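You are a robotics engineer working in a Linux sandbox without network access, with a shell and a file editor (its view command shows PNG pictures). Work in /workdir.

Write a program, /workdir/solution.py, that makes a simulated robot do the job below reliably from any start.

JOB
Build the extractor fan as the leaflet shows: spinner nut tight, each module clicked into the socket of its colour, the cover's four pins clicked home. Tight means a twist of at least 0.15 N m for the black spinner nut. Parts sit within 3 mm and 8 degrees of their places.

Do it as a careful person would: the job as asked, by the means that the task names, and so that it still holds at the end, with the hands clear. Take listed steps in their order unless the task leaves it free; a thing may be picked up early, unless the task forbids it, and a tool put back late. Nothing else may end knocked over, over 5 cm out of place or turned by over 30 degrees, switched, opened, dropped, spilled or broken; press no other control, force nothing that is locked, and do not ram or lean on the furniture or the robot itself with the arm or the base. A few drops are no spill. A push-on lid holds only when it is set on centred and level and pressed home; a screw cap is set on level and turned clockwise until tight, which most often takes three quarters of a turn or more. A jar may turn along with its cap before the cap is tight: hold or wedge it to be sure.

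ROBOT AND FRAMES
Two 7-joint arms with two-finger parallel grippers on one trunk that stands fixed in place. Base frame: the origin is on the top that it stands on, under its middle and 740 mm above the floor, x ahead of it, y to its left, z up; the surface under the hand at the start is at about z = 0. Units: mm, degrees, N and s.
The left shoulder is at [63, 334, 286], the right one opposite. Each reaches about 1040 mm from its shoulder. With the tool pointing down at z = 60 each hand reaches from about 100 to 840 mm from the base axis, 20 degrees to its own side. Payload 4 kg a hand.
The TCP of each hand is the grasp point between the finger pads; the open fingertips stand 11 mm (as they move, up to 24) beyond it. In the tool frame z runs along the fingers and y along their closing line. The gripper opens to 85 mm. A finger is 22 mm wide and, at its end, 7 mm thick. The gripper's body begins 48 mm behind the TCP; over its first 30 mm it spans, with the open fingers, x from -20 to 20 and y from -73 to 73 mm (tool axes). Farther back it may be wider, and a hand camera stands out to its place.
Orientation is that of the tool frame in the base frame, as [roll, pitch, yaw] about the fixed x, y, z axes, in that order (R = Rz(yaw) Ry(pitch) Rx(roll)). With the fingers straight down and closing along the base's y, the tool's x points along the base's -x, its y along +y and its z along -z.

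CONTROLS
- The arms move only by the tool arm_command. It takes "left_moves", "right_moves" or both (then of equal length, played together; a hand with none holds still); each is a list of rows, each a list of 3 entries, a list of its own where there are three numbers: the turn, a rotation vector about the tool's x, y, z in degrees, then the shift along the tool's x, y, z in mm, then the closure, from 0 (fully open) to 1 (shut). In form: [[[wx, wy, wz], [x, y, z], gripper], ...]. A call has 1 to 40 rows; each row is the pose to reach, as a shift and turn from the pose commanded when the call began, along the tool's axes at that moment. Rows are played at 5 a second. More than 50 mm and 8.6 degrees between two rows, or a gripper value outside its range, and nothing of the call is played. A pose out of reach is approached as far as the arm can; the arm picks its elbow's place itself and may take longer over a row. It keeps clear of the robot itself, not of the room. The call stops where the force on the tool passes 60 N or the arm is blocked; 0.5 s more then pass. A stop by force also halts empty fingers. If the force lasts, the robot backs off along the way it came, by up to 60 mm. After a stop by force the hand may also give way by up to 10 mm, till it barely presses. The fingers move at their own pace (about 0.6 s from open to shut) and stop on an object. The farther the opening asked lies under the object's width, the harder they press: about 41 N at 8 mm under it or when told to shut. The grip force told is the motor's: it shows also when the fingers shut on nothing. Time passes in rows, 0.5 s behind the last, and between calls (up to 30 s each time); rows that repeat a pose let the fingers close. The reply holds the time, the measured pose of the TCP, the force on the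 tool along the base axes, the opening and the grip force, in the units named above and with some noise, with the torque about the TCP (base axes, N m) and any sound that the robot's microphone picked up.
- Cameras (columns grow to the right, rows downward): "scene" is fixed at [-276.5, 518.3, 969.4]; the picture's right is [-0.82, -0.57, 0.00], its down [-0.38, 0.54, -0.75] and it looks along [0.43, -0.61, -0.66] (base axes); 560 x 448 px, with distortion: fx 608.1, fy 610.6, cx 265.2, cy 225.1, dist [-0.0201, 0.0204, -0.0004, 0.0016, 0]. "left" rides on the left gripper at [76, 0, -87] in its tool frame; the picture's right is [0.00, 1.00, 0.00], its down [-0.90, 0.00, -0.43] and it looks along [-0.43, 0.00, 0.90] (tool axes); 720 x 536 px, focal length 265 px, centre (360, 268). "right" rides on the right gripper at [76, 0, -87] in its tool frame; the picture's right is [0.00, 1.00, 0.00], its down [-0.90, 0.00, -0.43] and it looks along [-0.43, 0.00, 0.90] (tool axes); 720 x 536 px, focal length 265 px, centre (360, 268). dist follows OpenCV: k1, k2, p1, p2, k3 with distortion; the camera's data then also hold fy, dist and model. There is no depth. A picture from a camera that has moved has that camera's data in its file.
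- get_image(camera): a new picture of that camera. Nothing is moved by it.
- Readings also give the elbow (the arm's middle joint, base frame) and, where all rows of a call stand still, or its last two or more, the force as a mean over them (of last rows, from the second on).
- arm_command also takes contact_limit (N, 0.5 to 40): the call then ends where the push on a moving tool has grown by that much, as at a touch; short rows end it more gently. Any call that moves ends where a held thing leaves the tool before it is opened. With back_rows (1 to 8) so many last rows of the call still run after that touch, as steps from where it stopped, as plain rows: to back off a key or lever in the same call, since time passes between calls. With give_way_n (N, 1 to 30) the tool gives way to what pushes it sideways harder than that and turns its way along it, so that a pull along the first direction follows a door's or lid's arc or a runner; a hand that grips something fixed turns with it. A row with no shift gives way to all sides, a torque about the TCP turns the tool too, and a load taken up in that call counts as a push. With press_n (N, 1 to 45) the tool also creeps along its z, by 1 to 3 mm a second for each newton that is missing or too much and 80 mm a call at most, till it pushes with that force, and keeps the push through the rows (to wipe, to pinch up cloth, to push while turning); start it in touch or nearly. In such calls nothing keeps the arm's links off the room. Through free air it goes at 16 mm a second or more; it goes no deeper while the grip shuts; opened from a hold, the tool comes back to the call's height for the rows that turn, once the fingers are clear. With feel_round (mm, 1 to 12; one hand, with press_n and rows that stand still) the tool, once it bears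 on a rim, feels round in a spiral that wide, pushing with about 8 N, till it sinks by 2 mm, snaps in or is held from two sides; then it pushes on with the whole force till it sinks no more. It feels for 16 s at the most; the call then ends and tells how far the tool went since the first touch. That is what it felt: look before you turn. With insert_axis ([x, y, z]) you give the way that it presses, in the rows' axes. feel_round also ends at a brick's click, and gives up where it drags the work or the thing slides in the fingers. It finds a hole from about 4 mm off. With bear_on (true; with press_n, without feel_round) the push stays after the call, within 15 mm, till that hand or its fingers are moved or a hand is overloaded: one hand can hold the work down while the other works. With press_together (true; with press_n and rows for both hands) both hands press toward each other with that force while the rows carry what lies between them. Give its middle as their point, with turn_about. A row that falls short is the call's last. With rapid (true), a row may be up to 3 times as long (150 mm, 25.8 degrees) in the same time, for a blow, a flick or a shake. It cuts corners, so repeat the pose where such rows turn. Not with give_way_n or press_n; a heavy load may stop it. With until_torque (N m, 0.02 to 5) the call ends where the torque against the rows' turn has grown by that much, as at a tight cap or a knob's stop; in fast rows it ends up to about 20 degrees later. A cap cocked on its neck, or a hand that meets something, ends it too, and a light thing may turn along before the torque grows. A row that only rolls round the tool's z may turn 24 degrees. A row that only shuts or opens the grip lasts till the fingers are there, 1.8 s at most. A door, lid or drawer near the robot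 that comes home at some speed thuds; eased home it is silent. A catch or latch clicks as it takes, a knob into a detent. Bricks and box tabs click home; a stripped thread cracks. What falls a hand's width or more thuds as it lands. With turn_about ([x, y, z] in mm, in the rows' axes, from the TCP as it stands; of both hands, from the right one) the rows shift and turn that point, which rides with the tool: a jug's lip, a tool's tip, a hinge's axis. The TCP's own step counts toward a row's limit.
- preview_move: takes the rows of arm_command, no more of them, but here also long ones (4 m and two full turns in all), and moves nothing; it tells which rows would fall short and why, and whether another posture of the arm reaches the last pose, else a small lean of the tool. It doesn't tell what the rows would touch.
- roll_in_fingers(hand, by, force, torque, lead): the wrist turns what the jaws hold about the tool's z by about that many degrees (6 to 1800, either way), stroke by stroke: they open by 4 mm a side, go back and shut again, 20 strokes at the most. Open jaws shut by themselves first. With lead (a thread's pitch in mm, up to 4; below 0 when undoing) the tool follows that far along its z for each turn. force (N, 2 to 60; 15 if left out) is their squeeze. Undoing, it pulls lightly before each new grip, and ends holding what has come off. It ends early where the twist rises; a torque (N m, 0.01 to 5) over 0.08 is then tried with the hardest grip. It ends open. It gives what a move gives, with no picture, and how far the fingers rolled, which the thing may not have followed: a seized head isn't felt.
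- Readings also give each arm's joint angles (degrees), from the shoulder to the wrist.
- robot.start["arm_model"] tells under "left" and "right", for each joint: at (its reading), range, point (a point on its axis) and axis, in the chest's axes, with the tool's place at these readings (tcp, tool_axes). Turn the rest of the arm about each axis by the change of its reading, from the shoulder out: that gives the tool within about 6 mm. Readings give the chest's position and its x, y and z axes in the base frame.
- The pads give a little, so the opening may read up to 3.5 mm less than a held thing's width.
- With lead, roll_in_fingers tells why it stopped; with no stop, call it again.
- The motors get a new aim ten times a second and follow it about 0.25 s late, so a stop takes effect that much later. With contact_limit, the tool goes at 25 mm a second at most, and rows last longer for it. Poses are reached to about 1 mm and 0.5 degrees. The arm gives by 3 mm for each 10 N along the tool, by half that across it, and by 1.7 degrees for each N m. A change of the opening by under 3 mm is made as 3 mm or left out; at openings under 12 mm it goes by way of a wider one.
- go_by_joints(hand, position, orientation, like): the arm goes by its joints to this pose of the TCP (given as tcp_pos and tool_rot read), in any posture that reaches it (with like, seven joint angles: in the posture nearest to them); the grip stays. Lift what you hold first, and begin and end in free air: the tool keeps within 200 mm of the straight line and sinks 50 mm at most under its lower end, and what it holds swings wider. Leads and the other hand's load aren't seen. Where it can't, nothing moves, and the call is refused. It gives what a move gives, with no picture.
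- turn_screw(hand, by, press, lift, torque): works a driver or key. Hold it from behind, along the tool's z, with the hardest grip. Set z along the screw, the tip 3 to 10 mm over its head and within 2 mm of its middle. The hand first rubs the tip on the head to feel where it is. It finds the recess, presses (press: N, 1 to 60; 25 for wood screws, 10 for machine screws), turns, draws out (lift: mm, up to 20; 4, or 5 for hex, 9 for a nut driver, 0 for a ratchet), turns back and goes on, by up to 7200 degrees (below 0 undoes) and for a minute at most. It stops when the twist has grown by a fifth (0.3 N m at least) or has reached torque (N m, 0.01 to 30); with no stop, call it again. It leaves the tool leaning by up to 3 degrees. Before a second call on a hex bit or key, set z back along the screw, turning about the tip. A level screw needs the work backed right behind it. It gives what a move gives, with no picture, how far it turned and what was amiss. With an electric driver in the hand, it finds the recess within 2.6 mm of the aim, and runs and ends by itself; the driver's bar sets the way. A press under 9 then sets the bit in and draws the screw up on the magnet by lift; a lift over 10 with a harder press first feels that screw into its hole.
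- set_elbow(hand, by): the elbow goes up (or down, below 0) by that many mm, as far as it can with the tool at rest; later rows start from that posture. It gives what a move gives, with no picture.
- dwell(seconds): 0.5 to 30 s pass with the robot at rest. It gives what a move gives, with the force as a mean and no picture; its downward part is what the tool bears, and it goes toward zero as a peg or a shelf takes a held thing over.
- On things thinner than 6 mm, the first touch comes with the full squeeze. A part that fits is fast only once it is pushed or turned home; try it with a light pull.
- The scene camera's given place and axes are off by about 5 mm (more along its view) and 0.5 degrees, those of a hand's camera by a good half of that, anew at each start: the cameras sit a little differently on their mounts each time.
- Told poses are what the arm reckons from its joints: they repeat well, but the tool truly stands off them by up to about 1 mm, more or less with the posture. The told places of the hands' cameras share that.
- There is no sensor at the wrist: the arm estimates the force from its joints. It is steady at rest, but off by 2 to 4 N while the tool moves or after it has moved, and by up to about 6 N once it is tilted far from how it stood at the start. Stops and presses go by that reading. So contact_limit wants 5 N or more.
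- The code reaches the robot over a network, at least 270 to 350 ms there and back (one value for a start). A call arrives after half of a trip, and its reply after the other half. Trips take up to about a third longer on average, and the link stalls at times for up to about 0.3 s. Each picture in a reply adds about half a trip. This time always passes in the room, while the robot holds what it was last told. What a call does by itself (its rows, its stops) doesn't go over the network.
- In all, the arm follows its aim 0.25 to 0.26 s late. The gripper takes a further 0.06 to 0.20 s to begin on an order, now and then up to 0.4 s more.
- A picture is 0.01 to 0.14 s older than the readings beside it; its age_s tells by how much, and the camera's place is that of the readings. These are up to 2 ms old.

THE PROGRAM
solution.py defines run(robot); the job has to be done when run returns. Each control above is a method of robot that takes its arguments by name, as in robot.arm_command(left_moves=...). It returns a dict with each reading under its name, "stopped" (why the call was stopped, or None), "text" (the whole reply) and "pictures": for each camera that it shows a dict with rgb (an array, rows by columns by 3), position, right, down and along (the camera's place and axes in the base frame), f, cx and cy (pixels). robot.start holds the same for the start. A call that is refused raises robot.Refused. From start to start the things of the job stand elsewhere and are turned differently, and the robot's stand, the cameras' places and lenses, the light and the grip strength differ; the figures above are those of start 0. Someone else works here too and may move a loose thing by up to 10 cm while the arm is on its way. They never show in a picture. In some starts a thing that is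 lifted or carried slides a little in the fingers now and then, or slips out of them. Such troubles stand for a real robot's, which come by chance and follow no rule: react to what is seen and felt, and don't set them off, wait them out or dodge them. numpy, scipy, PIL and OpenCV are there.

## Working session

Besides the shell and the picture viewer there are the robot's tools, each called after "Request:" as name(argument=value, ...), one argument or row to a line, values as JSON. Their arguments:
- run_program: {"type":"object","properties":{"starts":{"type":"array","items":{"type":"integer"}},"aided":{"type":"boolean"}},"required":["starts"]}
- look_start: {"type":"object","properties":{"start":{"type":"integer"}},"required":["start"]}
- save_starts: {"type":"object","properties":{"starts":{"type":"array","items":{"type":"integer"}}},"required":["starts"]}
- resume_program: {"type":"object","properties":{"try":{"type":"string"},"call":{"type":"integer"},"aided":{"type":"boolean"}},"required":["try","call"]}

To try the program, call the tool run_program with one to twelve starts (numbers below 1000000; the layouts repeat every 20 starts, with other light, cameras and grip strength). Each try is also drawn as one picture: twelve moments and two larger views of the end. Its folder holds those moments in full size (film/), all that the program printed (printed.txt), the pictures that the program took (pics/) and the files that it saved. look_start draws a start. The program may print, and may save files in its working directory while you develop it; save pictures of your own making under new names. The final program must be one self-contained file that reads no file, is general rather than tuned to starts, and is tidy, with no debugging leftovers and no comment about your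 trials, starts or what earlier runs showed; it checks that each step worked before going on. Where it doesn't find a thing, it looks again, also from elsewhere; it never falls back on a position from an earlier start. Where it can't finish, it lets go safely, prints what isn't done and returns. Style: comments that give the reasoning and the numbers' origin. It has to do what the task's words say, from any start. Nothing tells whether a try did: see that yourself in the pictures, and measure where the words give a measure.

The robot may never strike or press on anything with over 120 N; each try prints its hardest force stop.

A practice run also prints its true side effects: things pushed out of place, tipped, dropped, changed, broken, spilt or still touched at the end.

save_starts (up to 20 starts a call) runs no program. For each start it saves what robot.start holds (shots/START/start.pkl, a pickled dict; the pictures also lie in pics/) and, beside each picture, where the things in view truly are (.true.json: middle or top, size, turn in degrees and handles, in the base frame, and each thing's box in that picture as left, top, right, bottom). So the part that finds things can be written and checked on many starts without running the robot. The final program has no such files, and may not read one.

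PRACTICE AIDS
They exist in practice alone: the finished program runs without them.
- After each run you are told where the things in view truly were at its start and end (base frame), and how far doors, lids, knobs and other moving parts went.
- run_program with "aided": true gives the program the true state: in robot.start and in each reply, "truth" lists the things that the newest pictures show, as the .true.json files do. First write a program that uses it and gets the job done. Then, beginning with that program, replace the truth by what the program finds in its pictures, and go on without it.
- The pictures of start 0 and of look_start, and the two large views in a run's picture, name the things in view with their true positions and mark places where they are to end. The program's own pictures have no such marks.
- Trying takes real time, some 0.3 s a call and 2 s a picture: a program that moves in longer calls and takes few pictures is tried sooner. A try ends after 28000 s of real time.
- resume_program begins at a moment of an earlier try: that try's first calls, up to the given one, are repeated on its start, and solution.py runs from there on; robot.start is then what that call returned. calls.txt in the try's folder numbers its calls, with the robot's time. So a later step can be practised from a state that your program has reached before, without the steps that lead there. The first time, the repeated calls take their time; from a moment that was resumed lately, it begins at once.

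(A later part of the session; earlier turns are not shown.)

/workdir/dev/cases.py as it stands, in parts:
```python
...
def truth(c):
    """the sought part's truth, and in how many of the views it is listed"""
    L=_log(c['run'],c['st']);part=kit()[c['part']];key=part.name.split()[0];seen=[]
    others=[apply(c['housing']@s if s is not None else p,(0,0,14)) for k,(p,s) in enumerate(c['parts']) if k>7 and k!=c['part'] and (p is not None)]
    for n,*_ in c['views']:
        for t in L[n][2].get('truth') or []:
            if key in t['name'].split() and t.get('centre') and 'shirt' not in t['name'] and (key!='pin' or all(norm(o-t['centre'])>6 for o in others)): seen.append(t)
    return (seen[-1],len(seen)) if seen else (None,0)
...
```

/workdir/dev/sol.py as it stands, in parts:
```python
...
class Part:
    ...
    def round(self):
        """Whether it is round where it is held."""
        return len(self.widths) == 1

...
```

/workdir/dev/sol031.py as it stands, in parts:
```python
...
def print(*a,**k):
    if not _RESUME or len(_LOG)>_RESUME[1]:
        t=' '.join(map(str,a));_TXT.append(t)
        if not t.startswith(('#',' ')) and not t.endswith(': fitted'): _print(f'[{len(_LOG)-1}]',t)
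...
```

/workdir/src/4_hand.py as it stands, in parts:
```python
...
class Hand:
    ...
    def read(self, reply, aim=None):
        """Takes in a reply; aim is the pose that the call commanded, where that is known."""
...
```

Request:
run_program(
  starts=[100,101,102,103,104,105,106,107,108,109,110,111],
  aided=true,
)

```text
start 100: the program ran to its end; ended at 4567 s after 1655 calls; force stops 0; side effects: none; picture: runs/046_start100/film.png
truly, at the start (base frame, mm): fan motor middle [415.0, -10.0, 42.0], turned -90.0 degrees; fan impeller middle [227.0, 60.0, 21.0], turned -90.0 degrees; louvred fan cover middle [331.0, -420.0, 38.0], turned -90.0 degrees; black spinner nut middle [415.0, -90.0, 17.0], turned -90.0 degrees; blue timer module middle [195.0, -28.0, 22.0], turned -90.0 degrees; green humidity module middle [195.0, -84.0, 22.0], turned -90.0 degrees; orange terminal module middle [245.0, -28.0, 22.0], turned -90.0 degrees; red fuse module middle [245.0, -84.0, 22.0], turned -90.0 degrees; grey push pin middle [201.0, -355.0, 25.0], turned -90.0 degrees; grey push pin middle [201.0, -400.0, 25.0], turned -90.0 degrees; grey push pin middle [201.0, -445.0, 25.0], turned -90.0 degrees; grey push pin middle [201.0, -490.0, 25.0], turned -90.0 degrees; extractor fan leaflet middle [579.0, -182.0, 133.0], turned -92.0 degrees; folded green t-shirt middle [456.0, 265.0, 40.0], turned -89.0 degrees; yellow t-shirt middle [445.0, -669.0, 39.0], its own corners (two of the hem, then the upper outer ends) [[440.0, -750.0, 6.0], [422.0, -674.0, 5.0], [543.0, -653.0, 5.0], [372.0, -730.0, 7.0]], the middle of its top edge [498.0, -577.0, 6.0], 17% lying open; folded blue t-shirt middle [454.0, 257.0, 19.0], turned -91.0 degrees
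truly, at the end (base frame, mm): fan motor middle [415.0, -10.0, 42.0], turned -90.0 degrees; fan impeller middle [227.0, 60.0, 21.0], turned -90.0 degrees; louvred fan cover middle [266.0, -212.0, 79.0], turned -90.0 degrees; black spinner nut middle [415.0, -90.0, 17.0], turned -90.0 degrees; blue timer module middle [195.0, -28.0, 22.0], turned -90.0 degrees; green humidity module middle [195.0, -84.0, 22.0], turned -90.0 degrees; orange terminal module middle [245.0, -28.0, 22.0], turned -90.0 degrees; red fuse module middle [245.0, -84.0, 22.0], turned -90.0 degrees; grey push pin middle [332.0, -211.0, 90.0], turned -7.0 degrees; grey push pin middle [266.0, -145.0, 90.0], turned -1.0 degrees; grey push pin middle [265.0, -277.0, 90.0], turned 16.0 degrees; grey push pin middle [34.0, -262.0, 9.0], turned -173.0 degrees; fan housing middle [266.0, -211.0, 49.0], turned -90.0 degrees; brown work board middle [315.0, -210.0, 25.0], turned -90.0 degrees; yellow t-shirt middle [445.0, -669.0, 39.0], its own corners (two of the hem, then the upper outer ends) [[440.0, -750.0, 6.0], [422.0, -674.0, 5.0], [543.0, -653.0, 5.0], [372.0, -730.0, 7.0]], the middle of its top edge [498.0, -577.0, 6.0], 17% lying open; shallow washing basket middle [455.0, -678.0, 43.0], turned -90.0 degrees
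[0] plan B
[68] drop pin 1 at [ 202. -355.  146.]
[69] pin 1: the pin 1 slipped out of the fingers
[121] drop pin 2 at [ 204. -395.   78.]
[122] pin 2: the pin 2 slipped out of the fingers
[181] drop pin 3 at [ 201. -328.  168.]
[182] pin 3: the pin 3 slipped out of the fingers
[256] pin 3: the pin 3 was not found
[373] pin 3: the pin 3 was not found
[460] pin 3: the pin 3 was not found
[582] pin 3: the pin 3 was not found
[735] pin 3: the pin 3 was not found
[921] pin 3: the pin 3 was not found
[1046] pin 3: the pin 3 was not found
[1223] pin 3: the pin 3 was not found
[1340] pin 3: the pin 3 is no longer where it was seen
[1441] pin 3: the pin 3 was not found
[1590] pin 3: the pin 3 was not found
[1590] pin 3: FAILED
[1602] drop pin 4 at [ 203. -450.   78.]
[1603] pin 4: the pin 4 slipped out of the fingers
[1651] real 8029 cpu 1045 fitted 4

start 101: the program ran to its end; ended at 3036 s after 1166 calls; force stops 0; side effects: none; picture: runs/046_start101/film.png
truly, at the start (base frame, mm): fan motor middle [415.0, -10.0, 42.0], turned -90.0 degrees; fan impeller middle [227.0, 60.0, 21.0], turned -90.0 degrees; louvred fan cover middle [331.0, -420.0, 38.0], turned -90.0 degrees; black spinner nut middle [415.0, -90.0, 17.0], turned -90.0 degrees; blue timer module middle [195.0, -28.0, 22.0], turned -90.0 degrees; green humidity module middle [195.0, -84.0, 22.0], turned -90.0 degrees; orange terminal module middle [245.0, -28.0, 22.0], turned -90.0 degrees; red fuse module middle [245.0, -84.0, 22.0], turned -90.0 degrees; grey push pin middle [201.0, -355.0, 25.0], turned -90.0 degrees; grey push pin middle [201.0, -400.0, 25.0], turned -90.0 degrees; grey push pin middle [201.0, -445.0, 25.0], turned -90.0 degrees; grey push pin middle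 [201.0, -490.0, 25.0], turned -90.0 degrees; yellow t-shirt middle [450.0, -668.0, 39.0], its own corners (two of the hem, then the upper outer ends) [[444.0, -748.0, 6.0], [427.0, -672.0, 5.0], [548.0, -653.0, 5.0], [376.0, -727.0, 7.0]], the middle of its top edge [504.0, -576.0, 6.0], 17% lying open; shallow washing basket middle [460.0, -677.0, 43.0], turned -91.0 degrees; extractor fan leaflet middle [578.0, -234.0, 133.0], turned -89.0 degrees; fan housing middle [265.0, -210.0, 49.0], turned -90.0 degrees
truly, at the end (base frame, mm): fan motor middle [414.0, -4.0, 42.0], turned -91.0 degrees; fan impeller middle [225.0, 70.0, 21.0], turned -91.0 degrees; louvred fan cover middle [259.0, -200.0, 79.0], turned -85.0 degrees; black spinner nut middle [411.0, -82.0, 17.0], turned -91.0 degrees; blue timer module middle [192.0, -18.0, 22.0], turned -91.0 degrees; green humidity module middle [191.0, -74.0, 22.0], turned -91.0 degrees; orange terminal module middle [242.0, -19.0, 22.0], turned -91.0 degrees; red fuse module middle [241.0, -75.0, 22.0], turned -91.0 degrees; grey push pin middle [288.0, -176.0, 98.0], turned 27.0 degrees; grey push pin middle [253.0, -135.0, 90.0], turned 139.0 degrees; grey push pin middle [194.0, -207.0, 90.0], turned 0.0 degrees; grey push pin middle [266.0, -267.0, 90.0], turned -101.0 degrees; fan housing middle [259.0, -201.0, 49.0], turned -85.0 degrees; brown work board middle [309.0, -201.0, 25.0], turned -91.0 degrees; yellow t-shirt middle [450.0, -668.0, 39.0], its own corners (two of the hem, then the upper outer ends) [[444.0, -748.0, 6.0], [427.0, -672.0, 5.0], [548.0, -653.0, 5.0], [376.0, -727.0, 7.0]], the middle of its top edge [504.0, -576.0, 6.0], 17% lying open; shallow washing basket middle [460.0, -677.0,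 43.0], turned -91.0 degrees
[0] plan B
[61] drop pin 1 at [ 316. -228.  169.]
[62] pin 1: the pin 1 slipped out of the fingers
[137] pin 1: the fingers closed on 8 mm, not on the pin 1
[167] pin 1: the pin 1 is no longer where it was seen
[199] pin 1: the fingers closed on 32 mm, not on the pin 1
[229] pin 1: the pin 1 is no longer where it was seen
[258] pin 1: the pin 1 is no longer where it was seen
[287] pin 1: the pin 1 is no longer where it was seen
[317] pin 1: the fingers closed on 0 mm, not on the pin 1
[342] pin 1: the fingers closed on 0 mm, not on the pin 1
[516] pin 1: the pin 1 was not found
[697] pin 1: the pin 1 was not found
[768] pin 1: the fingers closed on 8 mm, not on the pin 1
[768] pin 1: FAILED
[787] drop pin 2 at [ 246. -210.  169.]
[788] pin 2: the pin 2 slipped out of the fingers
[815] pin 2: the pin 2 has to be turned over first
[847] pin 2: the fingers met something over the pin 2
[882] pin 2: the fingers met something over the pin 2
[915] pin 2: the fingers met something over the pin 2
[948] pin 2: the fingers met something over the pin 2
[979] pin 2: the fingers met something over the pin 2
[1044] drop pin 3 at [ 198. -440.  170.]
[1045] pin 3: the pin 3 slipped out of the fingers
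[1111] drop pin 4 at [ 236. -352.  170.]
[1112] pin 4: the pin 4 slipped out of the fingers
[1162] real 5421 cpu 597 fitted 4

start 102: the program ran to its end; ended at 1227 s after 498 calls; force stops 0; side effects: none; picture: runs/046_start102/film.png
truly, at the start (base frame, mm): fan motor middle [415.0, -10.0, 42.0], turned -90.0 degrees; fan impeller middle [227.0, 60.0, 21.0], turned -90.0 degrees; louvred fan cover middle [331.0, -420.0, 38.0], turned -90.0 degrees; black spinner nut middle [415.0, -90.0, 17.0], turned -90.0 degrees; blue timer module middle [195.0, -28.0, 22.0], turned -90.0 degrees; green humidity module middle [195.0, -84.0, 22.0], turned -90.0 degrees; orange terminal module middle [245.0, -28.0, 22.0], turned -90.0 degrees; red fuse module middle [245.0, -84.0, 22.0], turned -90.0 degrees; grey push pin middle [201.0, -355.0, 25.0], turned -90.0 degrees; grey push pin middle [201.0, -400.0, 25.0], turned -90.0 degrees; grey push pin middle [201.0, -445.0, 25.0], turned -90.0 degrees; grey push pin middle [201.0, -490.0, 25.0], turned -90.0 degrees; extractor fan leaflet middle [574.0, -193.0, 133.0], turned -89.0 degrees; yellow t-shirt middle [492.0, -659.0, 39.0], its own corners (two of the hem, then the upper outer ends) [[489.0, -740.0, 6.0], [469.0, -664.0, 5.0], [590.0, -640.0, 5.0], [420.0, -721.0, 7.0]], the middle of its top edge [542.0, -565.0, 6.0], 17% lying open; shallow washing basket middle [502.0, -667.0, 43.0], turned -89.0 degrees; fan housing middle [265.0, -210.0, 49.0], turned -90.0 degrees
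truly, at the end (base frame, mm): fan impeller middle [227.0, 60.0, 21.0], turned -90.0 degrees; louvred fan cover middle [264.0, -211.0, 79.0], turned -91.0 degrees; black spinner nut middle [415.0, -90.0, 17.0], turned -90.0 degrees; blue timer module middle [195.0, -28.0, 22.0], turned -90.0 degrees; green humidity module middle [195.0, -84.0, 22.0], turned -90.0 degrees; orange terminal module middle [245.0, -28.0, 22.0], turned -90.0 degrees; grey push pin middle [264.0, -277.0, 90.0], turned -32.0 degrees; grey push pin middle [198.0, -210.0, 90.0], turned -36.0 degrees; grey push pin middle [330.0, -211.0, 90.0], turned 16.0 degrees; grey push pin middle [255.0, -300.0, 17.0], turned -58.0 degrees; fan housing middle [264.0, -211.0, 49.0], turned -91.0 degrees; brown work board middle [315.0, -210.0, 25.0], turned -90.0 degrees; yellow t-shirt middle [492.0, -659.0, 39.0], its own corners (two of the hem, then the upper outer ends) [[489.0, -740.0, 6.0], [469.0, -664.0, 5.0], [590.0, -640.0, 5.0], [420.0, -721.0, 7.0]], the middle of its top edge [542.0, -565.0, 6.0], 17% lying open; shallow washing basket middle [502.0, -667.0, 43.0], turned -89.0 degrees; extractor fan leaflet middle [574.0, -193.0, 133.0], turned -89.0 degrees
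[0] plan B
[60] drop pin 1 at [ 274. -316.  170.]
[61] pin 1: the pin 1 slipped out of the fingers
[84] pin 1: the pin 1 has to be turned over first
[142] drop pin 2 at [ 234. -305.  170.]
[143] pin 2: the pin 2 slipped out of the fingers
[169] pin 2: the left hand met something on its way down
[190] pin 2: the right hand met something on its way down
[208] pin 2: the right hand met something on its way down
[226] pin 2: the right hand met something on its way down
[243] pin 2: the right hand met something on its way down
[266] pin 2: the right hand met something on its way down
[287] pin 2: the right hand met something on its way down
[312] pin 2: the right hand met something on its way down
[337] pin 2: the right hand met something on its way down
[364] pin 2: the right hand met something on its way down
[387] pin 2: the right hand met something on its way down
[387] pin 2: FAILED
[400] drop pin 3 at [ 202. -396.   78.]
[401] pin 3: the pin 3 slipped out of the fingers
[451] drop pin 4 at [ 201. -355.  146.]
[452] pin 4: the pin 4 slipped out of the fingers
[494] real 1979 cpu 187 fitted 4

start 103: the simulator could not run this start; take another

start 104: the simulator could not run this start; take another

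start 105: the program ran to its end; ended at 1474 s after 666 calls; force stops 0; side effects: none; picture: runs/046_start105/film.png
truly, at the start (base frame, mm): fan motor middle [415.0, -10.0, 42.0], turned -90.0 degrees; fan impeller middle [227.0, 60.0, 21.0], turned -90.0 degrees; louvred fan cover middle [331.0, -420.0, 38.0], turned -90.0 degrees; black spinner nut middle [415.0, -90.0, 17.0], turned -90.0 degrees; blue timer module middle [195.0, -28.0, 22.0], turned -90.0 degrees; green humidity module middle [195.0, -84.0, 22.0], turned -90.0 degrees; orange terminal module middle [245.0, -28.0, 22.0], turned -90.0 degrees; red fuse module middle [245.0, -84.0, 22.0], turned -90.0 degrees; grey push pin middle [201.0, -355.0, 25.0], turned -90.0 degrees; grey push pin middle [201.0, -400.0, 25.0], turned -90.0 degrees; grey push pin middle [201.0, -445.0, 25.0], turned -90.0 degrees; grey push pin middle [201.0, -490.0, 25.0], turned -90.0 degrees; fan housing middle [265.0, -210.0, 49.0], turned -90.0 degrees; extractor fan leaflet middle [593.0, -246.0, 133.0], turned -88.0 degrees; brown work board middle [315.0, -210.0, 25.0], turned -90.0 degrees
truly, at the end (base frame, mm): fan motor middle [415.0, -10.0, 42.0], turned -90.0 degrees; fan impeller middle [227.0, 60.0, 21.0], turned -90.0 degrees; louvred fan cover middle [264.0, -211.0, 79.0], turned -112.0 degrees; black spinner nut middle [415.0, -90.0, 17.0], turned -90.0 degrees; blue timer module middle [195.0, -28.0, 22.0], turned -90.0 degrees; green humidity module middle [195.0, -84.0, 22.0], turned -90.0 degrees; red fuse module middle [245.0, -84.0, 22.0], turned -90.0 degrees; grey push pin middle [240.0, -272.0, 90.0], turned -61.0 degrees; grey push pin middle [326.0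, -235.0, 91.0], turned -76.0 degrees; grey push pin middle [203.0, -186.0, 90.0], turned -135.0 degrees; grey push pin middle [288.0, -149.0, 91.0], turned -8.0 degrees; fan housing middle [264.0, -211.0, 49.0], turned -112.0 degrees; brown work board middle [315.0, -210.0, 25.0], turned -90.0 degrees; yellow t-shirt middle [440.0, -661.0, 39.0], its own corners (two of the hem, then the upper outer ends) [[433.0, -742.0, 6.0], [417.0, -666.0, 5.0], [539.0, -647.0, 5.0], [365.0, -720.0, 7.0]], the middle of its top edge [495.0, -570.0, 6.0], 18% lying open; shallow washing basket middle [450.0, -671.0, 43.0], turned -91.0 degrees; extractor fan leaflet middle [593.0, -246.0, 133.0], turned -88.0 degrees
[0] plan B
[69] drop pin 1 at [ 204. -395.   80.]
[70] pin 1: the pin 1 slipped out of the fingers
[125] drop pin 2 at [ 224. -375.  169.]
[126] pin 2: the pin 2 slipped out of the fingers
[156] pin 2: the pin 2 has to be turned over first
[217] drop pin 3 at [ 203. -368.  169.]
[218] pin 3: the pin 3 slipped out of the fingers
[265] pin 3: the housing is not where it was
[325] pin 3: the pin 3 is not seen in its place
[413] pin 3: the pin 3 has to be turned over first
[448] pin 3: the pin 3 has to be turned over first
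[481] pin 3: the pin 3 is no longer where it was seen
[553] pin 3: the pin 3 does not go in
[615] drop pin 4 at [ 202. -354.  169.]
[616] pin 4: the pin 4 slipped out of the fingers
[662] real 2611 cpu 168 fitted 5

start 106: the program ran to its end; ended at 4914 s after 1904 calls; force stops 0; side effects: none; picture: runs/046_start106/film.png
truly, at the start (base frame, mm): fan motor middle [415.0, -10.0, 42.0], turned -90.0 degrees; fan impeller middle [227.0, 60.0, 21.0], turned -90.0 degrees; louvred fan cover middle [331.0, -420.0, 38.0], turned -90.0 degrees; black spinner nut middle [415.0, -90.0, 17.0], turned -90.0 degrees; blue timer module middle [195.0, -28.0, 22.0], turned -90.0 degrees; green humidity module middle [195.0, -84.0, 22.0], turned -90.0 degrees; orange terminal module middle [245.0, -28.0, 22.0], turned -90.0 degrees; red fuse module middle [245.0, -84.0, 22.0], turned -90.0 degrees; grey push pin middle [201.0, -355.0, 25.0], turned -90.0 degrees; grey push pin middle [201.0, -400.0, 25.0], turned -90.0 degrees; grey push pin middle [201.0, -445.0, 25.0], turned -90.0 degrees; grey push pin middle [201.0, -490.0, 25.0], turned -90.0 degrees; extractor fan leaflet middle [576.0, -230.0, 133.0], turned -91.0 degrees; yellow t-shirt middle [430.0, -662.0, 39.0], its own corners (two of the hem, then the upper outer ends) [[424.0, -743.0, 6.0], [407.0, -667.0, 5.0], [529.0, -648.0, 5.0], [356.0, -721.0, 7.0]], the middle of its top edge [485.0, -571.0, 6.0], 17% lying open; shallow washing basket middle [440.0, -671.0, 43.0], turned -91.0 degrees; folded green t-shirt middle [456.0, 265.0, 40.0], turned -89.0 degrees
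truly, at the end (base frame, mm): fan motor middle [420.0, 4.0, 42.0], turned -103.0 degrees; fan impeller middle [223.0, 72.0, 21.0], turned -90.0 degrees; louvred fan cover middle [260.0, -198.0, 90.0], turned -78.0 degrees; black spinner nut middle [410.0, -80.0, 17.0], turned -90.0 degrees; blue timer module middle [190.0, -16.0, 22.0], turned -90.0 degrees; green humidity module middle [190.0, -72.0, 22.0], turned -90.0 degrees; orange terminal module middle [240.0, -16.0, 22.0], turned -90.0 degrees; red fuse module middle [240.0, -72.0, 22.0], turned -90.0 degrees; grey push pin middle [342.0, 127.0, 15.0], turned -90.0 degrees; grey push pin middle [316.0, -417.0, 18.0], turned 179.0 degrees; grey push pin middle [195.0, -212.0, 90.0], turned -43.0 degrees; grey push pin middle [135.0, -277.0, 14.0], turned 154.0 degrees; folded green t-shirt middle [456.0, 265.0, 40.0], turned -89.0 degrees; fan housing middle [266.0, -197.0, 61.0], turned -78.0 degrees; folded blue t-shirt middle [454.0, 257.0, 19.0], turned -91.0 degrees; linen board middle [455.0, 258.0, 5.0], turned -90.0 degrees
[0] plan B
[44] cover: the cover is no longer where it was seen
[78] drop pin 1 at [ 298. -246.  169.]
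[79] pin 1: the pin 1 slipped out of the fingers
[158] pin 1: the fingers closed on 0 mm, not on the pin 1
[185] pin 1: the fingers closed on 32 mm, not on the pin 1
[207] pin 1: the fingers closed on 0 mm, not on the pin 1
[283] pin 1: the pin 1 was not found
[460] pin 1: the pin 1 was not found
[577] pin 1: the pin 1 was not found
[718] pin 1: the pin 1 was not found
[807] pin 1: the pin 1 is no longer where it was seen
[839] pin 1: the fingers closed on 8 mm, not on the pin 1
[914] pin 1: the pin 1 was not found
[1040] pin 1: the pin 1 was not found
[1040] pin 1: FAILED
[1057] drop pin 2 at [ 250. -187.  170.]
[1058] pin 2: the pin 2 slipped out of the fingers
[1088] pin 2: the pin 2 has to be turned over first
[1128] pin 2: the pin 2 has to be turned over first
[1163] pin 2: the fingers met something over the pin 2
[1198] pin 2: the fingers met something over the pin 2
[1233] pin 2: the fingers met something over the pin 2
[1266] pin 2: the fingers met something over the pin 2
[1297] pin 2: the fingers met something over the pin 2
[1330] pin 2: the fingers met something over the pin 2
[1364] pin 2: the fingers met something over the pin 2
[1393] pin 2: the fingers met something over the pin 2
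[1426] pin 2: the fingers met something over the pin 2
[1426] pin 2: FAILED
[1444] drop pin 3 at [ 196. -436.   78.]
[1445] pin 3: the pin 3 slipped out of the fingers
[1503] drop pin 4 at [ 267. -261.  168.]
[1504] pin 4: the pin 4 slipped out of the fingers
[1561] pin 4: the pin 4 has to be turned over first
[1630] pin 4: the pin 4 does not go in
[1634] pin 4: the pin 4 slipped out of the fingers
[1693] pin 4: the pin 4 sits 5.3 mm and 3 degrees off
[1723] pin 4: the housing is not where it was
[1746] pin 4: the housing was not found
[1765] pin 4: the housing was not found
[1788] pin 4: the housing was not found
[1817] pin 4: the housing was not found
[1846] pin 4: the housing was not found
[1877] pin 4: the housing was not found
[1877] pin 4: FAILED
[1900] real 8209 cpu 865 fitted 2

start 107: the program ran to its end; ended at 4340 s after 1709 calls; force stops 0; side effects: fan pin2 on the floor; picture: runs/046_start107/film.png
truly, at the start (base frame, mm): fan motor middle [415.0, -10.0, 42.0], turned -90.0 degrees; fan impeller middle [227.0, 60.0, 21.0], turned -90.0 degrees; louvred fan cover middle [331.0, -420.0, 38.0], turned -90.0 degrees; black spinner nut middle [415.0, -90.0, 17.0], turned -90.0 degrees; blue timer module middle [195.0, -28.0, 22.0], turned -90.0 degrees; green humidity module middle [195.0, -84.0, 22.0], turned -90.0 degrees; orange terminal module middle [245.0, -28.0, 22.0], turned -90.0 degrees; red fuse module middle [245.0, -84.0, 22.0], turned -90.0 degrees; grey push pin middle [201.0, -355.0, 25.0], turned -90.0 degrees; grey push pin middle [201.0, -400.0, 25.0], turned -90.0 degrees; grey push pin middle [201.0, -445.0, 25.0], turned -90.0 degrees; grey push pin middle [201.0, -490.0, 25.0], turned -90.0 degrees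; fan housing middle [265.0, -210.0, 49.0], turned -90.0 degrees; extractor fan leaflet middle [569.0, -196.0, 133.0], turned -90.0 degrees; brown work board middle [315.0, -210.0, 25.0], turned -90.0 degrees
truly, at the end (base frame, mm): fan motor middle [415.0, -10.0, 42.0], turned -90.0 degrees; fan impeller middle [227.0, 60.0, 21.0], turned -90.0 degrees; louvred fan cover middle [265.0, -211.0, 79.0], turned -97.0 degrees; black spinner nut middle [415.0, -90.0, 17.0], turned -90.0 degrees; blue timer module middle [195.0, -28.0, 22.0], turned -90.0 degrees; green humidity module middle [195.0, -84.0, 22.0], turned -90.0 degrees; orange terminal module middle [245.0, -28.0, 22.0], turned -90.0 degrees; red fuse module middle [245.0, -84.0, 22.0], turned -90.0 degrees; grey push pin middle [190.0, -279.0, 17.0], turned -17.0 degrees; grey push pin middle [331.0, -219.0, 90.0], turned 131.0 degrees; grey push pin middle [-257.0, -1606.0, -731.0], turned 46.0 degrees; grey push pin middle [257.0, -277.0, 90.0], turned -167.0 degrees; fan housing middle [265.0, -211.0, 49.0], turned -97.0 degrees; brown work board middle [315.0, -210.0, 25.0], turned -90.0 degrees; yellow t-shirt middle [451.0, -669.0, 39.0], its own corners (two of the hem, then the upper outer ends) [[447.0, -750.0, 6.0], [428.0, -674.0, 5.0], [549.0, -652.0, 5.0], [378.0, -730.0, 7.0]], the middle of its top edge [503.0, -577.0, 6.0], 17% lying open; shallow washing basket middle [461.0, -678.0, 43.0], turned -90.0 degrees
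[0] plan B
[70] drop pin 1 at [ 329. -206.  169.]
[71] pin 1: the pin 1 slipped out of the fingers
[101] pin 1: the pin 1 has to be turned over first
[167] drop pin 2 at [ 208. -333.  169.]
[168] pin 2: the pin 2 slipped out of the fingers
[186] pin 2: the left hand met something on its way down
[271] pin 2: the pin 2 was not found
[390] pin 2: the pin 2 was not found
[544] pin 2: the pin 2 was not found
[601] pin 2: the left hand met something on its way down
[724] pin 2: the pin 2 was not found
[814] pin 2: the pin 2 was not found
[904] pin 2: the pin 2 was not found
[1002] pin 2: the pin 2 was not found
[1055] pin 2: the left hand met something on its way down
[1141] pin 2: the pin 2 was not found
[1141] pin 2: FAILED
[1151] drop pin 3 at [ 204. -447.  170.]
[1152] pin 3: the pin 3 slipped out of the fingers
[1202] pin 3: the housing is not where it was
[1255] pin 3: the pin 3 is not seen in its place
[1302] pin 3: the right hand met something on its way down
[1321] pin 3: the right hand met something on its way down
[1344] pin 3: the right hand met something on its way down
[1369] pin 3: the right hand met something on its way down
[1395] pin 3: the left hand met something on its way down
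[1419] pin 3: the left hand met something on its way down
[1442] pin 3: the left hand met something on its way down
[1466] pin 3: the left hand met something on its way down
[1492] pin 3: the right hand met something on its way down
[1492] pin 3: FAILED
[1508] drop pin 4 at [ 258. -276.  142.]
[1509] pin 4: the pin 4 slipped out of the fingers
[1596] pin 4: the pin 4 has to be turned over first
[1630] pin 4: the left hand did not arrive: it fell short
[1705] real 7131 cpu 742 fitted 3

start 108: the program ran to its end; ended at 677 s after 310 calls; force stops 0; side effects: none; picture: runs/046_start108/film.png
truly, at the start (base frame, mm): fan motor middle [415.0, -10.0, 42.0], turned -90.0 degrees; fan impeller middle [227.0, 60.0, 21.0], turned -90.0 degrees; louvred fan cover middle [331.0, -420.0, 38.0], turned -90.0 degrees; black spinner nut middle [415.0, -90.0, 17.0], turned -90.0 degrees; blue timer module middle [195.0, -28.0, 22.0], turned -90.0 degrees; green humidity module middle [195.0, -84.0, 22.0], turned -90.0 degrees; orange terminal module middle [245.0, -28.0, 22.0], turned -90.0 degrees; red fuse module middle [245.0, -84.0, 22.0], turned -90.0 degrees; grey push pin middle [201.0, -355.0, 25.0], turned -90.0 degrees; grey push pin middle [201.0, -400.0, 25.0], turned -90.0 degrees; grey push pin middle [201.0, -445.0, 25.0], turned -90.0 degrees; grey push pin middle [201.0, -490.0, 25.0], turned -90.0 degrees; extractor fan leaflet middle [577.0, -164.0, 133.0], turned -92.0 degrees; folded green t-shirt middle [456.0, 265.0, 40.0], turned -89.0 degrees; folded blue t-shirt middle [454.0, 257.0, 19.0], turned -91.0 degrees; linen board middle [455.0, 258.0, 5.0], turned -90.0 degrees
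truly, at the end (base frame, mm): fan motor middle [415.0, -10.0, 42.0], turned -90.0 degrees; fan impeller middle [227.0, 60.0, 21.0], turned -90.0 degrees; louvred fan cover middle [266.0, -210.0, 79.0], turned -90.0 degrees; black spinner nut middle [415.0, -90.0, 17.0], turned -90.0 degrees; green humidity module middle [195.0, -84.0, 22.0], turned -90.0 degrees; red fuse module middle [245.0, -84.0, 22.0], turned -90.0 degrees; grey push pin middle [331.0, -211.0, 90.0], turned -40.0 degrees; grey push pin middle [265.0, -277.0, 90.0], turned -12.0 degrees; grey push pin middle [265.0, -145.0, 91.0], turned 28.0 degrees; grey push pin middle [199.0, -211.0, 90.0], turned -133.0 degrees; fan housing middle [265.0, -211.0, 49.0], turned -90.0 degrees; brown work board middle [315.0, -210.0, 25.0], turned -90.0 degrees; yellow t-shirt middle [445.0, -669.0, 39.0], its own corners (two of the hem, then the upper outer ends) [[440.0, -750.0, 6.0], [422.0, -674.0, 5.0], [543.0, -653.0, 5.0], [372.0, -730.0, 7.0]], the middle of its top edge [498.0, -577.0, 6.0], 17% lying open; shallow washing basket middle [455.0, -678.0, 43.0], turned -90.0 degrees; extractor fan leaflet middle [577.0, -164.0, 133.0], turned -92.0 degrees
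[0] plan B
[73] drop pin 1 at [ 217. -336.  169.]
[74] pin 1: the pin 1 slipped out of the fingers
[129] drop pin 2 at [ 204. -448.   77.]
[130] pin 2: the pin 2 slipped out of the fingers
[185] drop pin 3 at [ 200. -396.  170.]
[186] pin 3: the pin 3 slipped out of the fingers
[209] pin 3: the pin 3 has to be turned over first
[211] pin 3: the pin 3 slipped out of the fingers
[262] drop pin 4 at [ 203. -396.  147.]
[263] pin 4: the pin 4 slipped out of the fingers
[306] real 1197 cpu 62 fitted 5

start 109: the program ran to its end; ended at 769 s after 339 calls; force stops 0; side effects: none; picture: runs/046_start109/film.png
truly, at the start (base frame, mm): fan motor middle [415.0, -10.0, 42.0], turned -90.0 degrees; fan impeller middle [227.0, 60.0, 21.0], turned -90.0 degrees; louvred fan cover middle [331.0, -420.0, 38.0], turned -90.0 degrees; black spinner nut middle [415.0, -90.0, 17.0], turned -90.0 degrees; blue timer module middle [195.0, -28.0, 22.0], turned -90.0 degrees; green humidity module middle [195.0, -84.0, 22.0], turned -90.0 degrees; orange terminal module middle [245.0, -28.0, 22.0], turned -90.0 degrees; red fuse module middle [245.0, -84.0, 22.0], turned -90.0 degrees; grey push pin middle [201.0, -355.0, 25.0], turned -90.0 degrees; grey push pin middle [201.0, -400.0, 25.0], turned -90.0 degrees; grey push pin middle [201.0, -445.0, 25.0], turned -90.0 degrees; grey push pin middle [201.0, -490.0, 25.0], turned -90.0 degrees; extractor fan leaflet middle [586.0, -180.0, 133.0], turned -89.0 degrees; yellow t-shirt middle [436.0, -656.0, 39.0], its own corners (two of the hem, then the upper outer ends) [[430.0, -737.0, 6.0], [413.0, -661.0, 5.0], [534.0, -641.0, 5.0], [362.0, -717.0, 7.0]], the middle of its top edge [489.0, -564.0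, 6.0], 17% lying open; shallow washing basket middle [446.0, -665.0, 43.0], turned -90.0 degrees; folded green t-shirt middle [456.0, 265.0, 40.0], turned -89.0 degrees
truly, at the end (base frame, mm): fan motor middle [415.0, -11.0, 42.0], turned -90.0 degrees; fan impeller middle [227.0, 59.0, 21.0], turned -90.0 degrees; louvred fan cover middle [263.0, -212.0, 79.0], turned -90.0 degrees; black spinner nut middle [415.0, -91.0, 17.0], turned -90.0 degrees; blue timer module middle [195.0, -29.0, 22.0], turned -90.0 degrees; green humidity module middle [195.0, -85.0, 22.0], turned -90.0 degrees; orange terminal module middle [245.0, -29.0, 22.0], turned -90.0 degrees; red fuse module middle [245.0, -85.0, 22.0], turned -90.0 degrees; grey push pin middle [330.0, -212.0, 90.0], turned -52.0 degrees; grey push pin middle [264.0, -146.0, 90.0], turned -39.0 degrees; grey push pin middle [198.0, -211.0, 90.0], turned 36.0 degrees; grey push pin middle [264.0, -278.0, 90.0], turned 73.0 degrees; fan housing middle [264.0, -212.0, 49.0], turned -90.0 degrees; brown work board middle [315.0, -211.0, 25.0], turned -90.0 degrees; yellow t-shirt middle [436.0, -656.0, 39.0], its own corners (two of the hem, then the upper outer ends) [[430.0, -737.0, 6.0], [413.0, -661.0, 5.0], [534.0, -641.0, 5.0], [362.0, -717.0, 7.0]], the middle of its top edge [489.0, -564.0, 6.0], 17% lying open; shallow washing basket middle [446.0, -665.0, 43.0], turned -90.0 degrees
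[0] plan B
[62] drop pin 1 at [ 201. -354.  170.]
[63] pin 1: the pin 1 slipped out of the fingers
[114] drop pin 2 at [ 208. -373.  170.]
[115] pin 2: the pin 2 slipped out of the fingers
[168] drop pin 3 at [ 204. -451.  146.]
[169] pin 3: the pin 3 slipped out of the fingers
[229] drop pin 4 at [ 200. -492.  170.]
[230] pin 4: the pin 4 slipped out of the fingers
[335] real 1293 cpu 91 fitted 5

start 110: the program ran to its end; ended at 884 s after 393 calls; force stops 0; side effects: none; picture: runs/046_start110/film.png
truly, at the start (base frame, mm): fan motor middle [415.0, -10.0, 42.0], turned -90.0 degrees; fan impeller middle [227.0, 60.0, 21.0], turned -90.0 degrees; louvred fan cover middle [331.0, -420.0, 38.0], turned -90.0 degrees; black spinner nut middle [415.0, -90.0, 17.0], turned -90.0 degrees; blue timer module middle [195.0, -28.0, 22.0], turned -90.0 degrees; green humidity module middle [195.0, -84.0, 22.0], turned -90.0 degrees; orange terminal module middle [245.0, -28.0, 22.0], turned -90.0 degrees; red fuse module middle [245.0, -84.0, 22.0], turned -90.0 degrees; grey push pin middle [201.0, -355.0, 25.0], turned -90.0 degrees; grey push pin middle [201.0, -400.0, 25.0], turned -90.0 degrees; grey push pin middle [201.0, -445.0, 25.0], turned -90.0 degrees; grey push pin middle [201.0, -490.0, 25.0], turned -90.0 degrees; extractor fan leaflet middle [586.0, -235.0, 133.0], turned -93.0 degrees; fan housing middle [265.0, -210.0, 49.0], turned -90.0 degrees; brown work board middle [315.0, -210.0, 25.0], turned -90.0 degrees; yellow t-shirt middle [444.0, -668.0, 39.0], its own corners (two of the hem, then the upper outer ends) [[439.0, -749.0, 6.0], [422.0, -673.0, 5.0], [543.0, -653.0, 5.0], [371.0, -728.0, 7.0]], the middle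 of its top edge [498.0, -576.0, 6.0], 17% lying open
truly, at the end (base frame, mm): fan impeller middle [227.0, 60.0, 21.0], turned -90.0 degrees; louvred fan cover middle [264.0, -209.0, 79.0], turned -90.0 degrees; black spinner nut middle [415.0, -90.0, 17.0], turned -90.0 degrees; blue timer module middle [195.0, -28.0, 22.0], turned -90.0 degrees; green humidity module middle [195.0, -84.0, 22.0], turned -90.0 degrees; orange terminal module middle [245.0, -28.0, 22.0], turned -90.0 degrees; red fuse module middle [245.0, -84.0, 22.0], turned -90.0 degrees; grey push pin middle [331.0, -210.0, 90.0], turned -43.0 degrees; grey push pin middle [199.0, -210.0, 90.0], turned 8.0 degrees; grey push pin middle [265.0, -144.0, 90.0], turned -59.0 degrees; grey push pin middle [265.0, -276.0, 90.0], turned -76.0 degrees; fan housing middle [265.0, -210.0, 49.0], turned -90.0 degrees; brown work board middle [315.0, -210.0, 25.0], turned -90.0 degrees; yellow t-shirt middle [444.0, -668.0, 39.0], its own corners (two of the hem, then the upper outer ends) [[439.0, -749.0, 6.0], [422.0, -673.0, 5.0], [543.0, -653.0, 5.0], [371.0, -728.0, 7.0]], the middle of its top edge [498.0, -576.0, 6.0], 17% lying open; shallow washing basket middle [454.0, -677.0, 43.0], turned -90.0 degrees; extractor fan leaflet middle [586.0, -235.0, 133.0], turned -93.0 degrees
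[0] plan B
[86] drop pin 1 at [ 332. -211.  142.]
[87] pin 1: the pin 1 slipped out of the fingers
[151] drop pin 2 at [ 203. -448.   78.]
[152] pin 2: the pin 2 slipped out of the fingers
[203] drop pin 3 at [ 203. -397.   79.]
[204] pin 3: the pin 3 slipped out of the fingers
[265] drop pin 4 at [ 230. -396.  169.]
[266] pin 4: the pin 4 slipped out of the fingers
[307] pin 4: the pin 4 has to be turned over first
[337] pin 4: the fingers met something over the pin 4
[389] real 1417 cpu 81 fitted 5

start 111: the program ran to its end; ended at 4744 s after 1774 calls; force stops 0; side effects: none; picture: runs/046_start111/film.png
truly, at the start (base frame, mm): fan motor middle [415.0, -10.0, 42.0], turned -90.0 degrees; fan impeller middle [227.0, 60.0, 21.0], turned -90.0 degrees; louvred fan cover middle [331.0, -420.0, 38.0], turned -90.0 degrees; black spinner nut middle [415.0, -90.0, 17.0], turned -90.0 degrees; blue timer module middle [195.0, -28.0, 22.0], turned -90.0 degrees; green humidity module middle [195.0, -84.0, 22.0], turned -90.0 degrees; orange terminal module middle [245.0, -28.0, 22.0], turned -90.0 degrees; red fuse module middle [245.0, -84.0, 22.0], turned -90.0 degrees; grey push pin middle [201.0, -355.0, 25.0], turned -90.0 degrees; grey push pin middle [201.0, -400.0, 25.0], turned -90.0 degrees; grey push pin middle [201.0, -445.0, 25.0], turned -90.0 degrees; grey push pin middle [201.0, -490.0, 25.0], turned -90.0 degrees; extractor fan leaflet middle [585.0, -136.0, 133.0], turned -89.0 degrees; yellow t-shirt middle [410.0, -669.0, 39.0], its own corners (two of the hem, then the upper outer ends) [[407.0, -750.0, 6.0], [388.0, -674.0, 5.0], [509.0, -651.0, 5.0], [338.0, -730.0, 7.0]], the middle of its top edge [462.0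, -576.0, 6.0], 17% lying open; folded green t-shirt middle [456.0, 265.0, 40.0], turned -89.0 degrees; fan housing middle [265.0, -210.0, 49.0], turned -90.0 degrees
truly, at the end (base frame, mm): fan motor middle [415.0, -10.0, 42.0], turned -90.0 degrees; fan impeller middle [227.0, 60.0, 21.0], turned -90.0 degrees; louvred fan cover middle [266.0, -210.0, 79.0], turned -90.0 degrees; black spinner nut middle [415.0, -90.0, 17.0], turned -90.0 degrees; blue timer module middle [195.0, -28.0, 22.0], turned -90.0 degrees; green humidity module middle [195.0, -84.0, 22.0], turned -90.0 degrees; orange terminal module middle [245.0, -28.0, 22.0], turned -90.0 degrees; red fuse module middle [245.0, -84.0, 22.0], turned -90.0 degrees; grey push pin middle [156.0, -474.0, 9.0], turned -29.0 degrees; grey push pin middle [266.0, -144.0, 90.0], turned -15.0 degrees; grey push pin middle [200.0, -210.0, 90.0], turned 48.0 degrees; grey push pin middle [266.0, -276.0, 90.0], turned -80.0 degrees; fan housing middle [266.0, -210.0, 49.0], turned -90.0 degrees; brown work board middle [315.0, -210.0, 25.0], turned -90.0 degrees; yellow t-shirt middle [410.0, -669.0, 39.0], its own corners (two of the hem, then the upper outer ends) [[407.0, -750.0, 6.0], [388.0, -674.0, 5.0], [509.0, -651.0, 5.0], [338.0, -730.0, 7.0]], the middle of its top edge [462.0, -576.0, 6.0], 17% lying open; shallow washing basket middle [420.0, -677.0, 43.0], turned -89.0 degrees
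[0] plan B
[67] drop pin 1 at [ 235. -318.  169.]
[68] pin 1: the pin 1 slipped out of the fingers
[178] pin 1: the pin 1 was not found
[339] pin 1: the pin 1 was not found
[451] pin 1: the pin 1 was not found
[554] pin 1: the pin 1 was not found
[710] pin 1: the pin 1 was not found
[868] pin 1: the pin 1 was not found
[997] pin 1: the pin 1 was not found
[1090] pin 1: the pin 1 was not found
[1272] pin 1: the pin 1 was not found
[1424] pin 1: the pin 1 was not found
[1602] pin 1: the pin 1 was not found
[1602] pin 1: FAILED
[1619] drop pin 2 at [ 215. -350.  170.]
[1620] pin 2: the pin 2 slipped out of the fingers
[1670] drop pin 3 at [ 204. -447.   78.]
[1671] pin 3: the pin 3 slipped out of the fingers
[1725] drop pin 4 at [ 201. -489.   78.]
[1726] pin 4: the pin 4 slipped out of the fingers
[1770] real 7711 cpu 1031 fitted 4
```

```bash
cd /workdir; ls runs | tail -12 | tr '\n' ' '; tail -3 solution.py; cat /tmp/t44_0.txt | sed 's/np.float64//g' | awk '{print}' | tail -22; pgrep -af t44
```

```text
046_start100 046_start101 046_start102 046_start103 046_start104 046_start105 046_start106 046_start107 046_start108 046_start109 046_start110 046_start111 Job.build=_build
ATTEMPTS=12
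_PLANS='B';_SEED=500
28 30 698 pin 4 4 [160.0, -403.0, 9.0] [(0, 'low'), ((0.39), 'low')]
28 30 737 pin 4 4 [160.0, -403.0, 9.0] [((0.47), 'low'), ((0.47), 'low')]
28 30 758 pin 4 4 [160.0, -403.0, 9.0] [(0, 'low'), ((0.52), 'low')]
28 30 821 pin 4 4 [160.0, -403.0, 9.0] [((0.43), 'low'), ((0.43), 'low')]
28 30 873 pin 4 4 [160.0, -403.0, 9.0] [(0, 'low'), ((0.52), 'low')]
45 89 85 pin 1 4 [201.0, -399.0, 25.0] [((1.13), 'ok'), ((1.13), 'ok')]
45 89 208 pin 3 4 [200.0, -445.0, 25.0] [((1.08), 'ok'), ((1.08), 'ok')]
45 89 283 pin 4 4 [254.0, -301.0, 23.0] [((0.41), 'low'), ((0.41), 'low')]
45 89 319 pin 4 4 [254.0, -301.0, 23.0] [((0.9), 'ok'), ((0.9), 'ok')]
45 89 368 pin 4 4 [254.0, -301.0, 23.0] [((0.89), 'ok'), ((0.87), 'ok')]
45 89 418 pin 4 4 [254.0, -301.0, 23.0] [((0.72), 'ok'), ((0.72), 'ok')]
45 93 97 pin 1 4 [201.0, -400.0, 25.0] [((0.99), 'ok'), ((0.99), 'ok')]
45 93 180 pin 2 3 [123.0, -368.0, 14.0] [((0.83), 'ok'), ((0.82), 'ok')]
45 93 215 pin 2 3 [123.0, -368.0, 14.0] [((0.78), 'ok'), ((0.78), 'ok')]
45 97 72 pin 1 4 [288.0, -309.0, 18.0] [((0.76), 'ok'), ((0.76), 'ok')]
45 97 123 pin 1 3 [288.0, -309.0, 18.0] [((0.89), 'ok'), ((0.89), 'ok')]
45 97 183 pin 1 4 [288.0, -309.0, 18.0] [((0.98), 'ok'), ((0.98), 'ok')]
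45 97 236 pin 1 4 [288.0, -309.0, 18.0] [((0.97), 'ok'), ((0.97), 'ok')]
45 99 108 pin 1 4 [322.0, -429.0, 18.0] [((0.95), 'ok'), ((0.95), 'ok')]
45 99 167 pin 1 4 [322.0, -427.0, 18.0] [((0.95), 'ok'), ((0.95), 'ok')]
45 99 242 pin 1 4 [362.0, -443.0, 23.0] [((0.89), 'ok'), ((0.89), 'ok')]
Counter({('ok', 'ok'): 46, ('low', 'low'): 23, ('WRONG', 'WRONG'): 2})
```

```bash
cd /workdir; f(){ awk -v a=$2 -v b=$3 '/^#/{k=substr($1,2)+0} k>=a && k<=b' runs/046_start$1/log.txt | grep "made out\|true\|^pin\|^drop" | uniq | cut -c1-110 | awk '!/true/ || !s[$0]++' | head -$4; }; echo == 111; f 111 66 460 26; echo == 100; f 100 180 380 16; echo == 101; f 101 60 350 30
```

```text
== 111
drop pin 1 at [ 235. -318.  169.]
pin 1: the pin 1 slipped out of the fingers
      true grey push pi [156.0, -474.0, 9.0] yaw -29.0 tilt 90
   made out pin 1 n83 score 0.26 [ 259.5 -226.5   98.9] tilt 91 axis -43
   made out pin 1 n122 score 0.40 [ 160.5 -473.2    6.5] tilt 103 axis 56
   made out pin 1 n122 score 0.48 [400.9 -25.   30.3] tilt 97 axis -84
   made out pin 1 n122 score 0.30 [ 333.7 -210.4   91.9] tilt 1 axis 135
   made out pin 1 n134 score 0.33 [414.2 -90.9   8.6] tilt 86 axis 59
   made out pin 1 n156 score 0.46 [413.   -8.7  49.4] tilt 171 axis -34
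   made out pin 1 n178 score 0.49 [407.1 -16.6  36.7] tilt 65 axis 50
pin 1: the pin 1 was not found
   made out pin 1 n217 score 0.48 [ 161.  -473.3    6.4] tilt 102 axis 49
   made out pin 1 n217 score 0.39 [401.8 -22.2  27. ] tilt 105 axis -80
   made out pin 1 n217 score 0.28 [194.9 -20.3  15.7] tilt 90 axis -148
   made out pin 1 n230 score 0.56 [ 156.1 -474.5    8.3] tilt 81 axis 72
   made out pin 1 n259 score 0.50 [407.1 -16.5  36. ] tilt 65 axis 50
   made out pin 1 n295 score 0.28 [ 566.2 -556.    11.4] tilt 86 axis 158
   made out pin 1 n295 score 0.37 [ 197.7 -101.7   25.1] tilt 88 axis -47
   made out pin 1 n295 score 0.42 [ 207.  -132.2   45.4] tilt 96 axis 172
   made out pin 1 n311 score 0.26 [ 268.8 -185.3  103.4] tilt 83 axis -179
   made out pin 1 n339 score 0.47 [407.1  -1.9  34.6] tilt 70 axis -51
pin 1: the pin 1 was not found
   made out pin 1 n366 score 0.47 [407.  -16.6  35.9] tilt 66 axis 49
   made out pin 1 n378 score 0.22 [ 248.7 -300.8   89. ] tilt 10 axis 176
   made out pin 1 n400 score 0.48 [413.   -8.8  49.2] tilt 172 axis -51
   made out pin 1 n436 score 0.51 [ 161.6 -472.9    8.6] tilt 93 axis 50
== 100
drop pin 3 at [ 201. -328.  168.]
pin 3: the pin 3 slipped out of the fingers
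      true grey push pi [34.0, -262.0, 9.0] yaw -173.0 tilt 90
   made out pin 3 n195 score 0.22 [ 172.6 -289.7   93.6] tilt 86 axis -92
   made out pin 3 n232 score 0.41 [410.7  -7.9  39.8] tilt 71 axis -47
   made out pin 3 n245 score 0.44 [415.7 -12.2  49.3] tilt 176 axis 130
   made out pin 3 n256 score 0.38 [414.8 -11.7  48.9] tilt 177 axis -3
pin 3: the pin 3 was not found
   made out pin 3 n283 score 0.40 [413.7 -10.8  48.9] tilt 170 axis -22
   made out pin 3 n319 score 0.30 [ 354.4 -558.1    5.9] tilt 73 axis 159
   made out pin 3 n319 score 0.25 [  51.  -269.3   14.8] tilt 3 axis 93
   made out pin 3 n319 score 0.46 [192.9 -25.7  12.4] tilt 84 axis 179
   made out pin 3 n336 score 0.18 [179.  -80.3  41.3] tilt 88 axis -19
   made out pin 3 n349 score 0.41 [414.8 -10.5  49.4] tilt 173 axis -78
   made out pin 3 n373 score 0.39 [409.3 -15.   43.6] tilt 88 axis 31
pin 3: the pin 3 was not found
== 101
drop pin 1 at [ 316. -228.  169.]
pin 1: the pin 1 slipped out of the fingers
      true grey push pi [297.0, -189.0, 99.0] yaw 33.0 tilt 71
   made out pin 1 n76 score 0.46 [ 292.3 -186.8   96.7] tilt 70 axis -94
   made out pin 1 n116 score 0.36 [ 610.1 -559.2    8.2] tilt 85 axis 16
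   made out pin 1 n116 score 0.38 [412.  -96.2  20.2] tilt 6 axis 115
   made out pin 1 n116 score 0.64 [416.5  -8.6  49.7] tilt 166 axis -121
   made out pin 1 n129 score 0.61 [415.6 -11.5  49.2] tilt 177 axis 71
pin 1: the fingers closed on 8 mm, not on the pin 1
   made out pin 1 n155 score 0.62 [418.2  -2.7  49.8] tilt 179 axis -106
pin 1: the pin 1 is no longer where it was seen
   made out pin 1 n184 score 0.64 [418.5  -2.5  49.6] tilt 179 axis -112
pin 1: the fingers closed on 32 mm, not on the pin 1
   made out pin 1 n217 score 0.61 [419.   -2.7  49.7] tilt 178 axis 178
pin 1: the pin 1 is no longer where it was seen
   made out pin 1 n246 score 0.62 [418.8  -2.6  49.3] tilt 176 axis -94
pin 1: the pin 1 is no longer where it was seen
   made out pin 1 n275 score 0.62 [419.   -2.5  50.9] tilt 174 axis 171
pin 1: the pin 1 is no longer where it was seen
   made out pin 1 n304 score 0.70 [418.5  -2.8  49.4] tilt 177 axis -37
pin 1: the fingers closed on 0 mm, not on the pin 1
      true grey push pi [297.0, -189.0, 98.0] yaw 32.0 tilt 71
   made out pin 1 n334 score 0.61 [420.2 -18.4  48.8] tilt 178 axis -124
pin 1: the fingers closed on 0 mm, not on the pin 1
      true grey push pi [297.0, -189.0, 98.0] yaw 30.0 tilt 71
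```

```bash
cd /workdir; cat > dev/t46.py <<'EOF'
"""examine scores, true against false, from the drop logs"""
import glob,re,numpy as np
T=[];F=[]
for f in sorted(glob.glob('/workdir/runs/04[456]_start*/log.txt')):
    ls=open(f).read().split('\n');truth=[]
    mo=[i for i,l in enumerate(ls) if 'made out' in l]
    for i,l in enumerate(ls):
        if l.startswith('drop'): truth=[]
        m=re.match(r'\s+true .{12} \[(.*?)\] yaw \S+ tilt (\d+)',l)
        if m: truth.append(([float(x) for x in m[1].split(',')],float(m[2])))
        m=re.match(r'\s+made out (.*) n(\d+) score (\S+) \[(.*?)\] tilt (\d+)',l)
        if m and 'made out' not in ls[i-1] and 'made out' not in ls[i+1] and 'pin' in m[1]:
            at=np.array([float(x) for x in m[4].split()]);s=float(m[3])
            d=min([np.linalg.norm(at-t) for t,_ in truth[-12:]]+[99])
            clutter=at[1]>-125 and (at[0]>380 or at[0]<275)
            if d<8: T.append((s,round(d),f.split('/')[-2][4:],at.round().tolist()))
            elif not clutter and abs(at[0]-201)>3: F.append((s,round(d),f.split('/')[-2][4:],at.round().tolist()))
print(len(T),len(F));print('true, low:');[print(' ',t) for t in sorted(T)[:22]]
print('false, high:');[print(' ',t) for t in sorted(F)[::-1][:14]]
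EOF
python dev/t46.py
```

```text
139 74
true, low:
  (0.3, 7, 'start105', [205.0, -181.0, 107.0])
  (0.41, 6, 'start89', [255.0, -299.0, 18.0])
  (0.45, 5, 'start107', [187.0, -277.0, 18.0])
  (0.46, 6, 'start101', [292.0, -187.0, 97.0])
  (0.55, 1, 'start111', [156.0, -474.0, 8.0])
  (0.56, 1, 'start111', [156.0, -474.0, 8.0])
  (0.56, 7, 'start77', [199.0, -324.0, 18.0])
  (0.57, 1, 'start111', [156.0, -474.0, 8.0])
  (0.57, 1, 'start111', [156.0, -474.0, 9.0])
  (0.57, 1, 'start111', [157.0, -474.0, 8.0])
  (0.57, 4, 'start82', [196.0, -197.0, 99.0])
  (0.58, 1, 'start111', [156.0, -474.0, 8.0])
  (0.59, 1, 'start111', [156.0, -474.0, 8.0])
  (0.61, 6, 'start89', [255.0, -299.0, 18.0])
  (0.62, 5, 'start89', [255.0, -299.0, 19.0])
  (0.64, 1, 'start107', [304.0, -160.0, 100.0])
  (0.64, 5, 'start89', [255.0, -299.0, 18.0])
  (0.66, 2, 'start101', [250.0, -252.0, 101.0])
  (0.66, 3, 'start89', [255.0, -300.0, 20.0])
  (0.68, 3, 'start102', [254.0, -298.0, 16.0])
  (0.69, 2, 'start93', [124.0, -368.0, 13.0])
  (0.71, 2, 'start77', [224.0, -305.0, 23.0])
false, high:
  (1.11, 99, 'start106', [191.0, -432.0, 24.0])
  (1.09, 99, 'start101', [194.0, -436.0, 24.0])
  (1.04, 17, 'start107', [197.0, -291.0, 27.0])
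  (0.95, 10, 'start107', [192.0, -283.0, 26.0])
  (0.94, 15, 'start107', [204.0, -404.0, 26.0])
  (0.94, 10, 'start107', [192.0, -283.0, 26.0])
  (0.91, 9, 'start107', [192.0, -282.0, 25.0])
  (0.87, 10, 'start107', [192.0, -283.0, 26.0])
  (0.84, 9, 'start107', [192.0, -282.0, 26.0])
  (0.75, 10, 'start84', [266.0, -148.0, 108.0])
  (0.73, 9, 'start107', [192.0, -283.0, 24.0])
  (0.72, 20, 'start107', [197.0, -291.0, 30.0])
  (0.64, 10, 'start84', [223.0, -308.0, 24.0])
  (0.61, 19, 'start107', [195.0, -286.0, 33.0])
```

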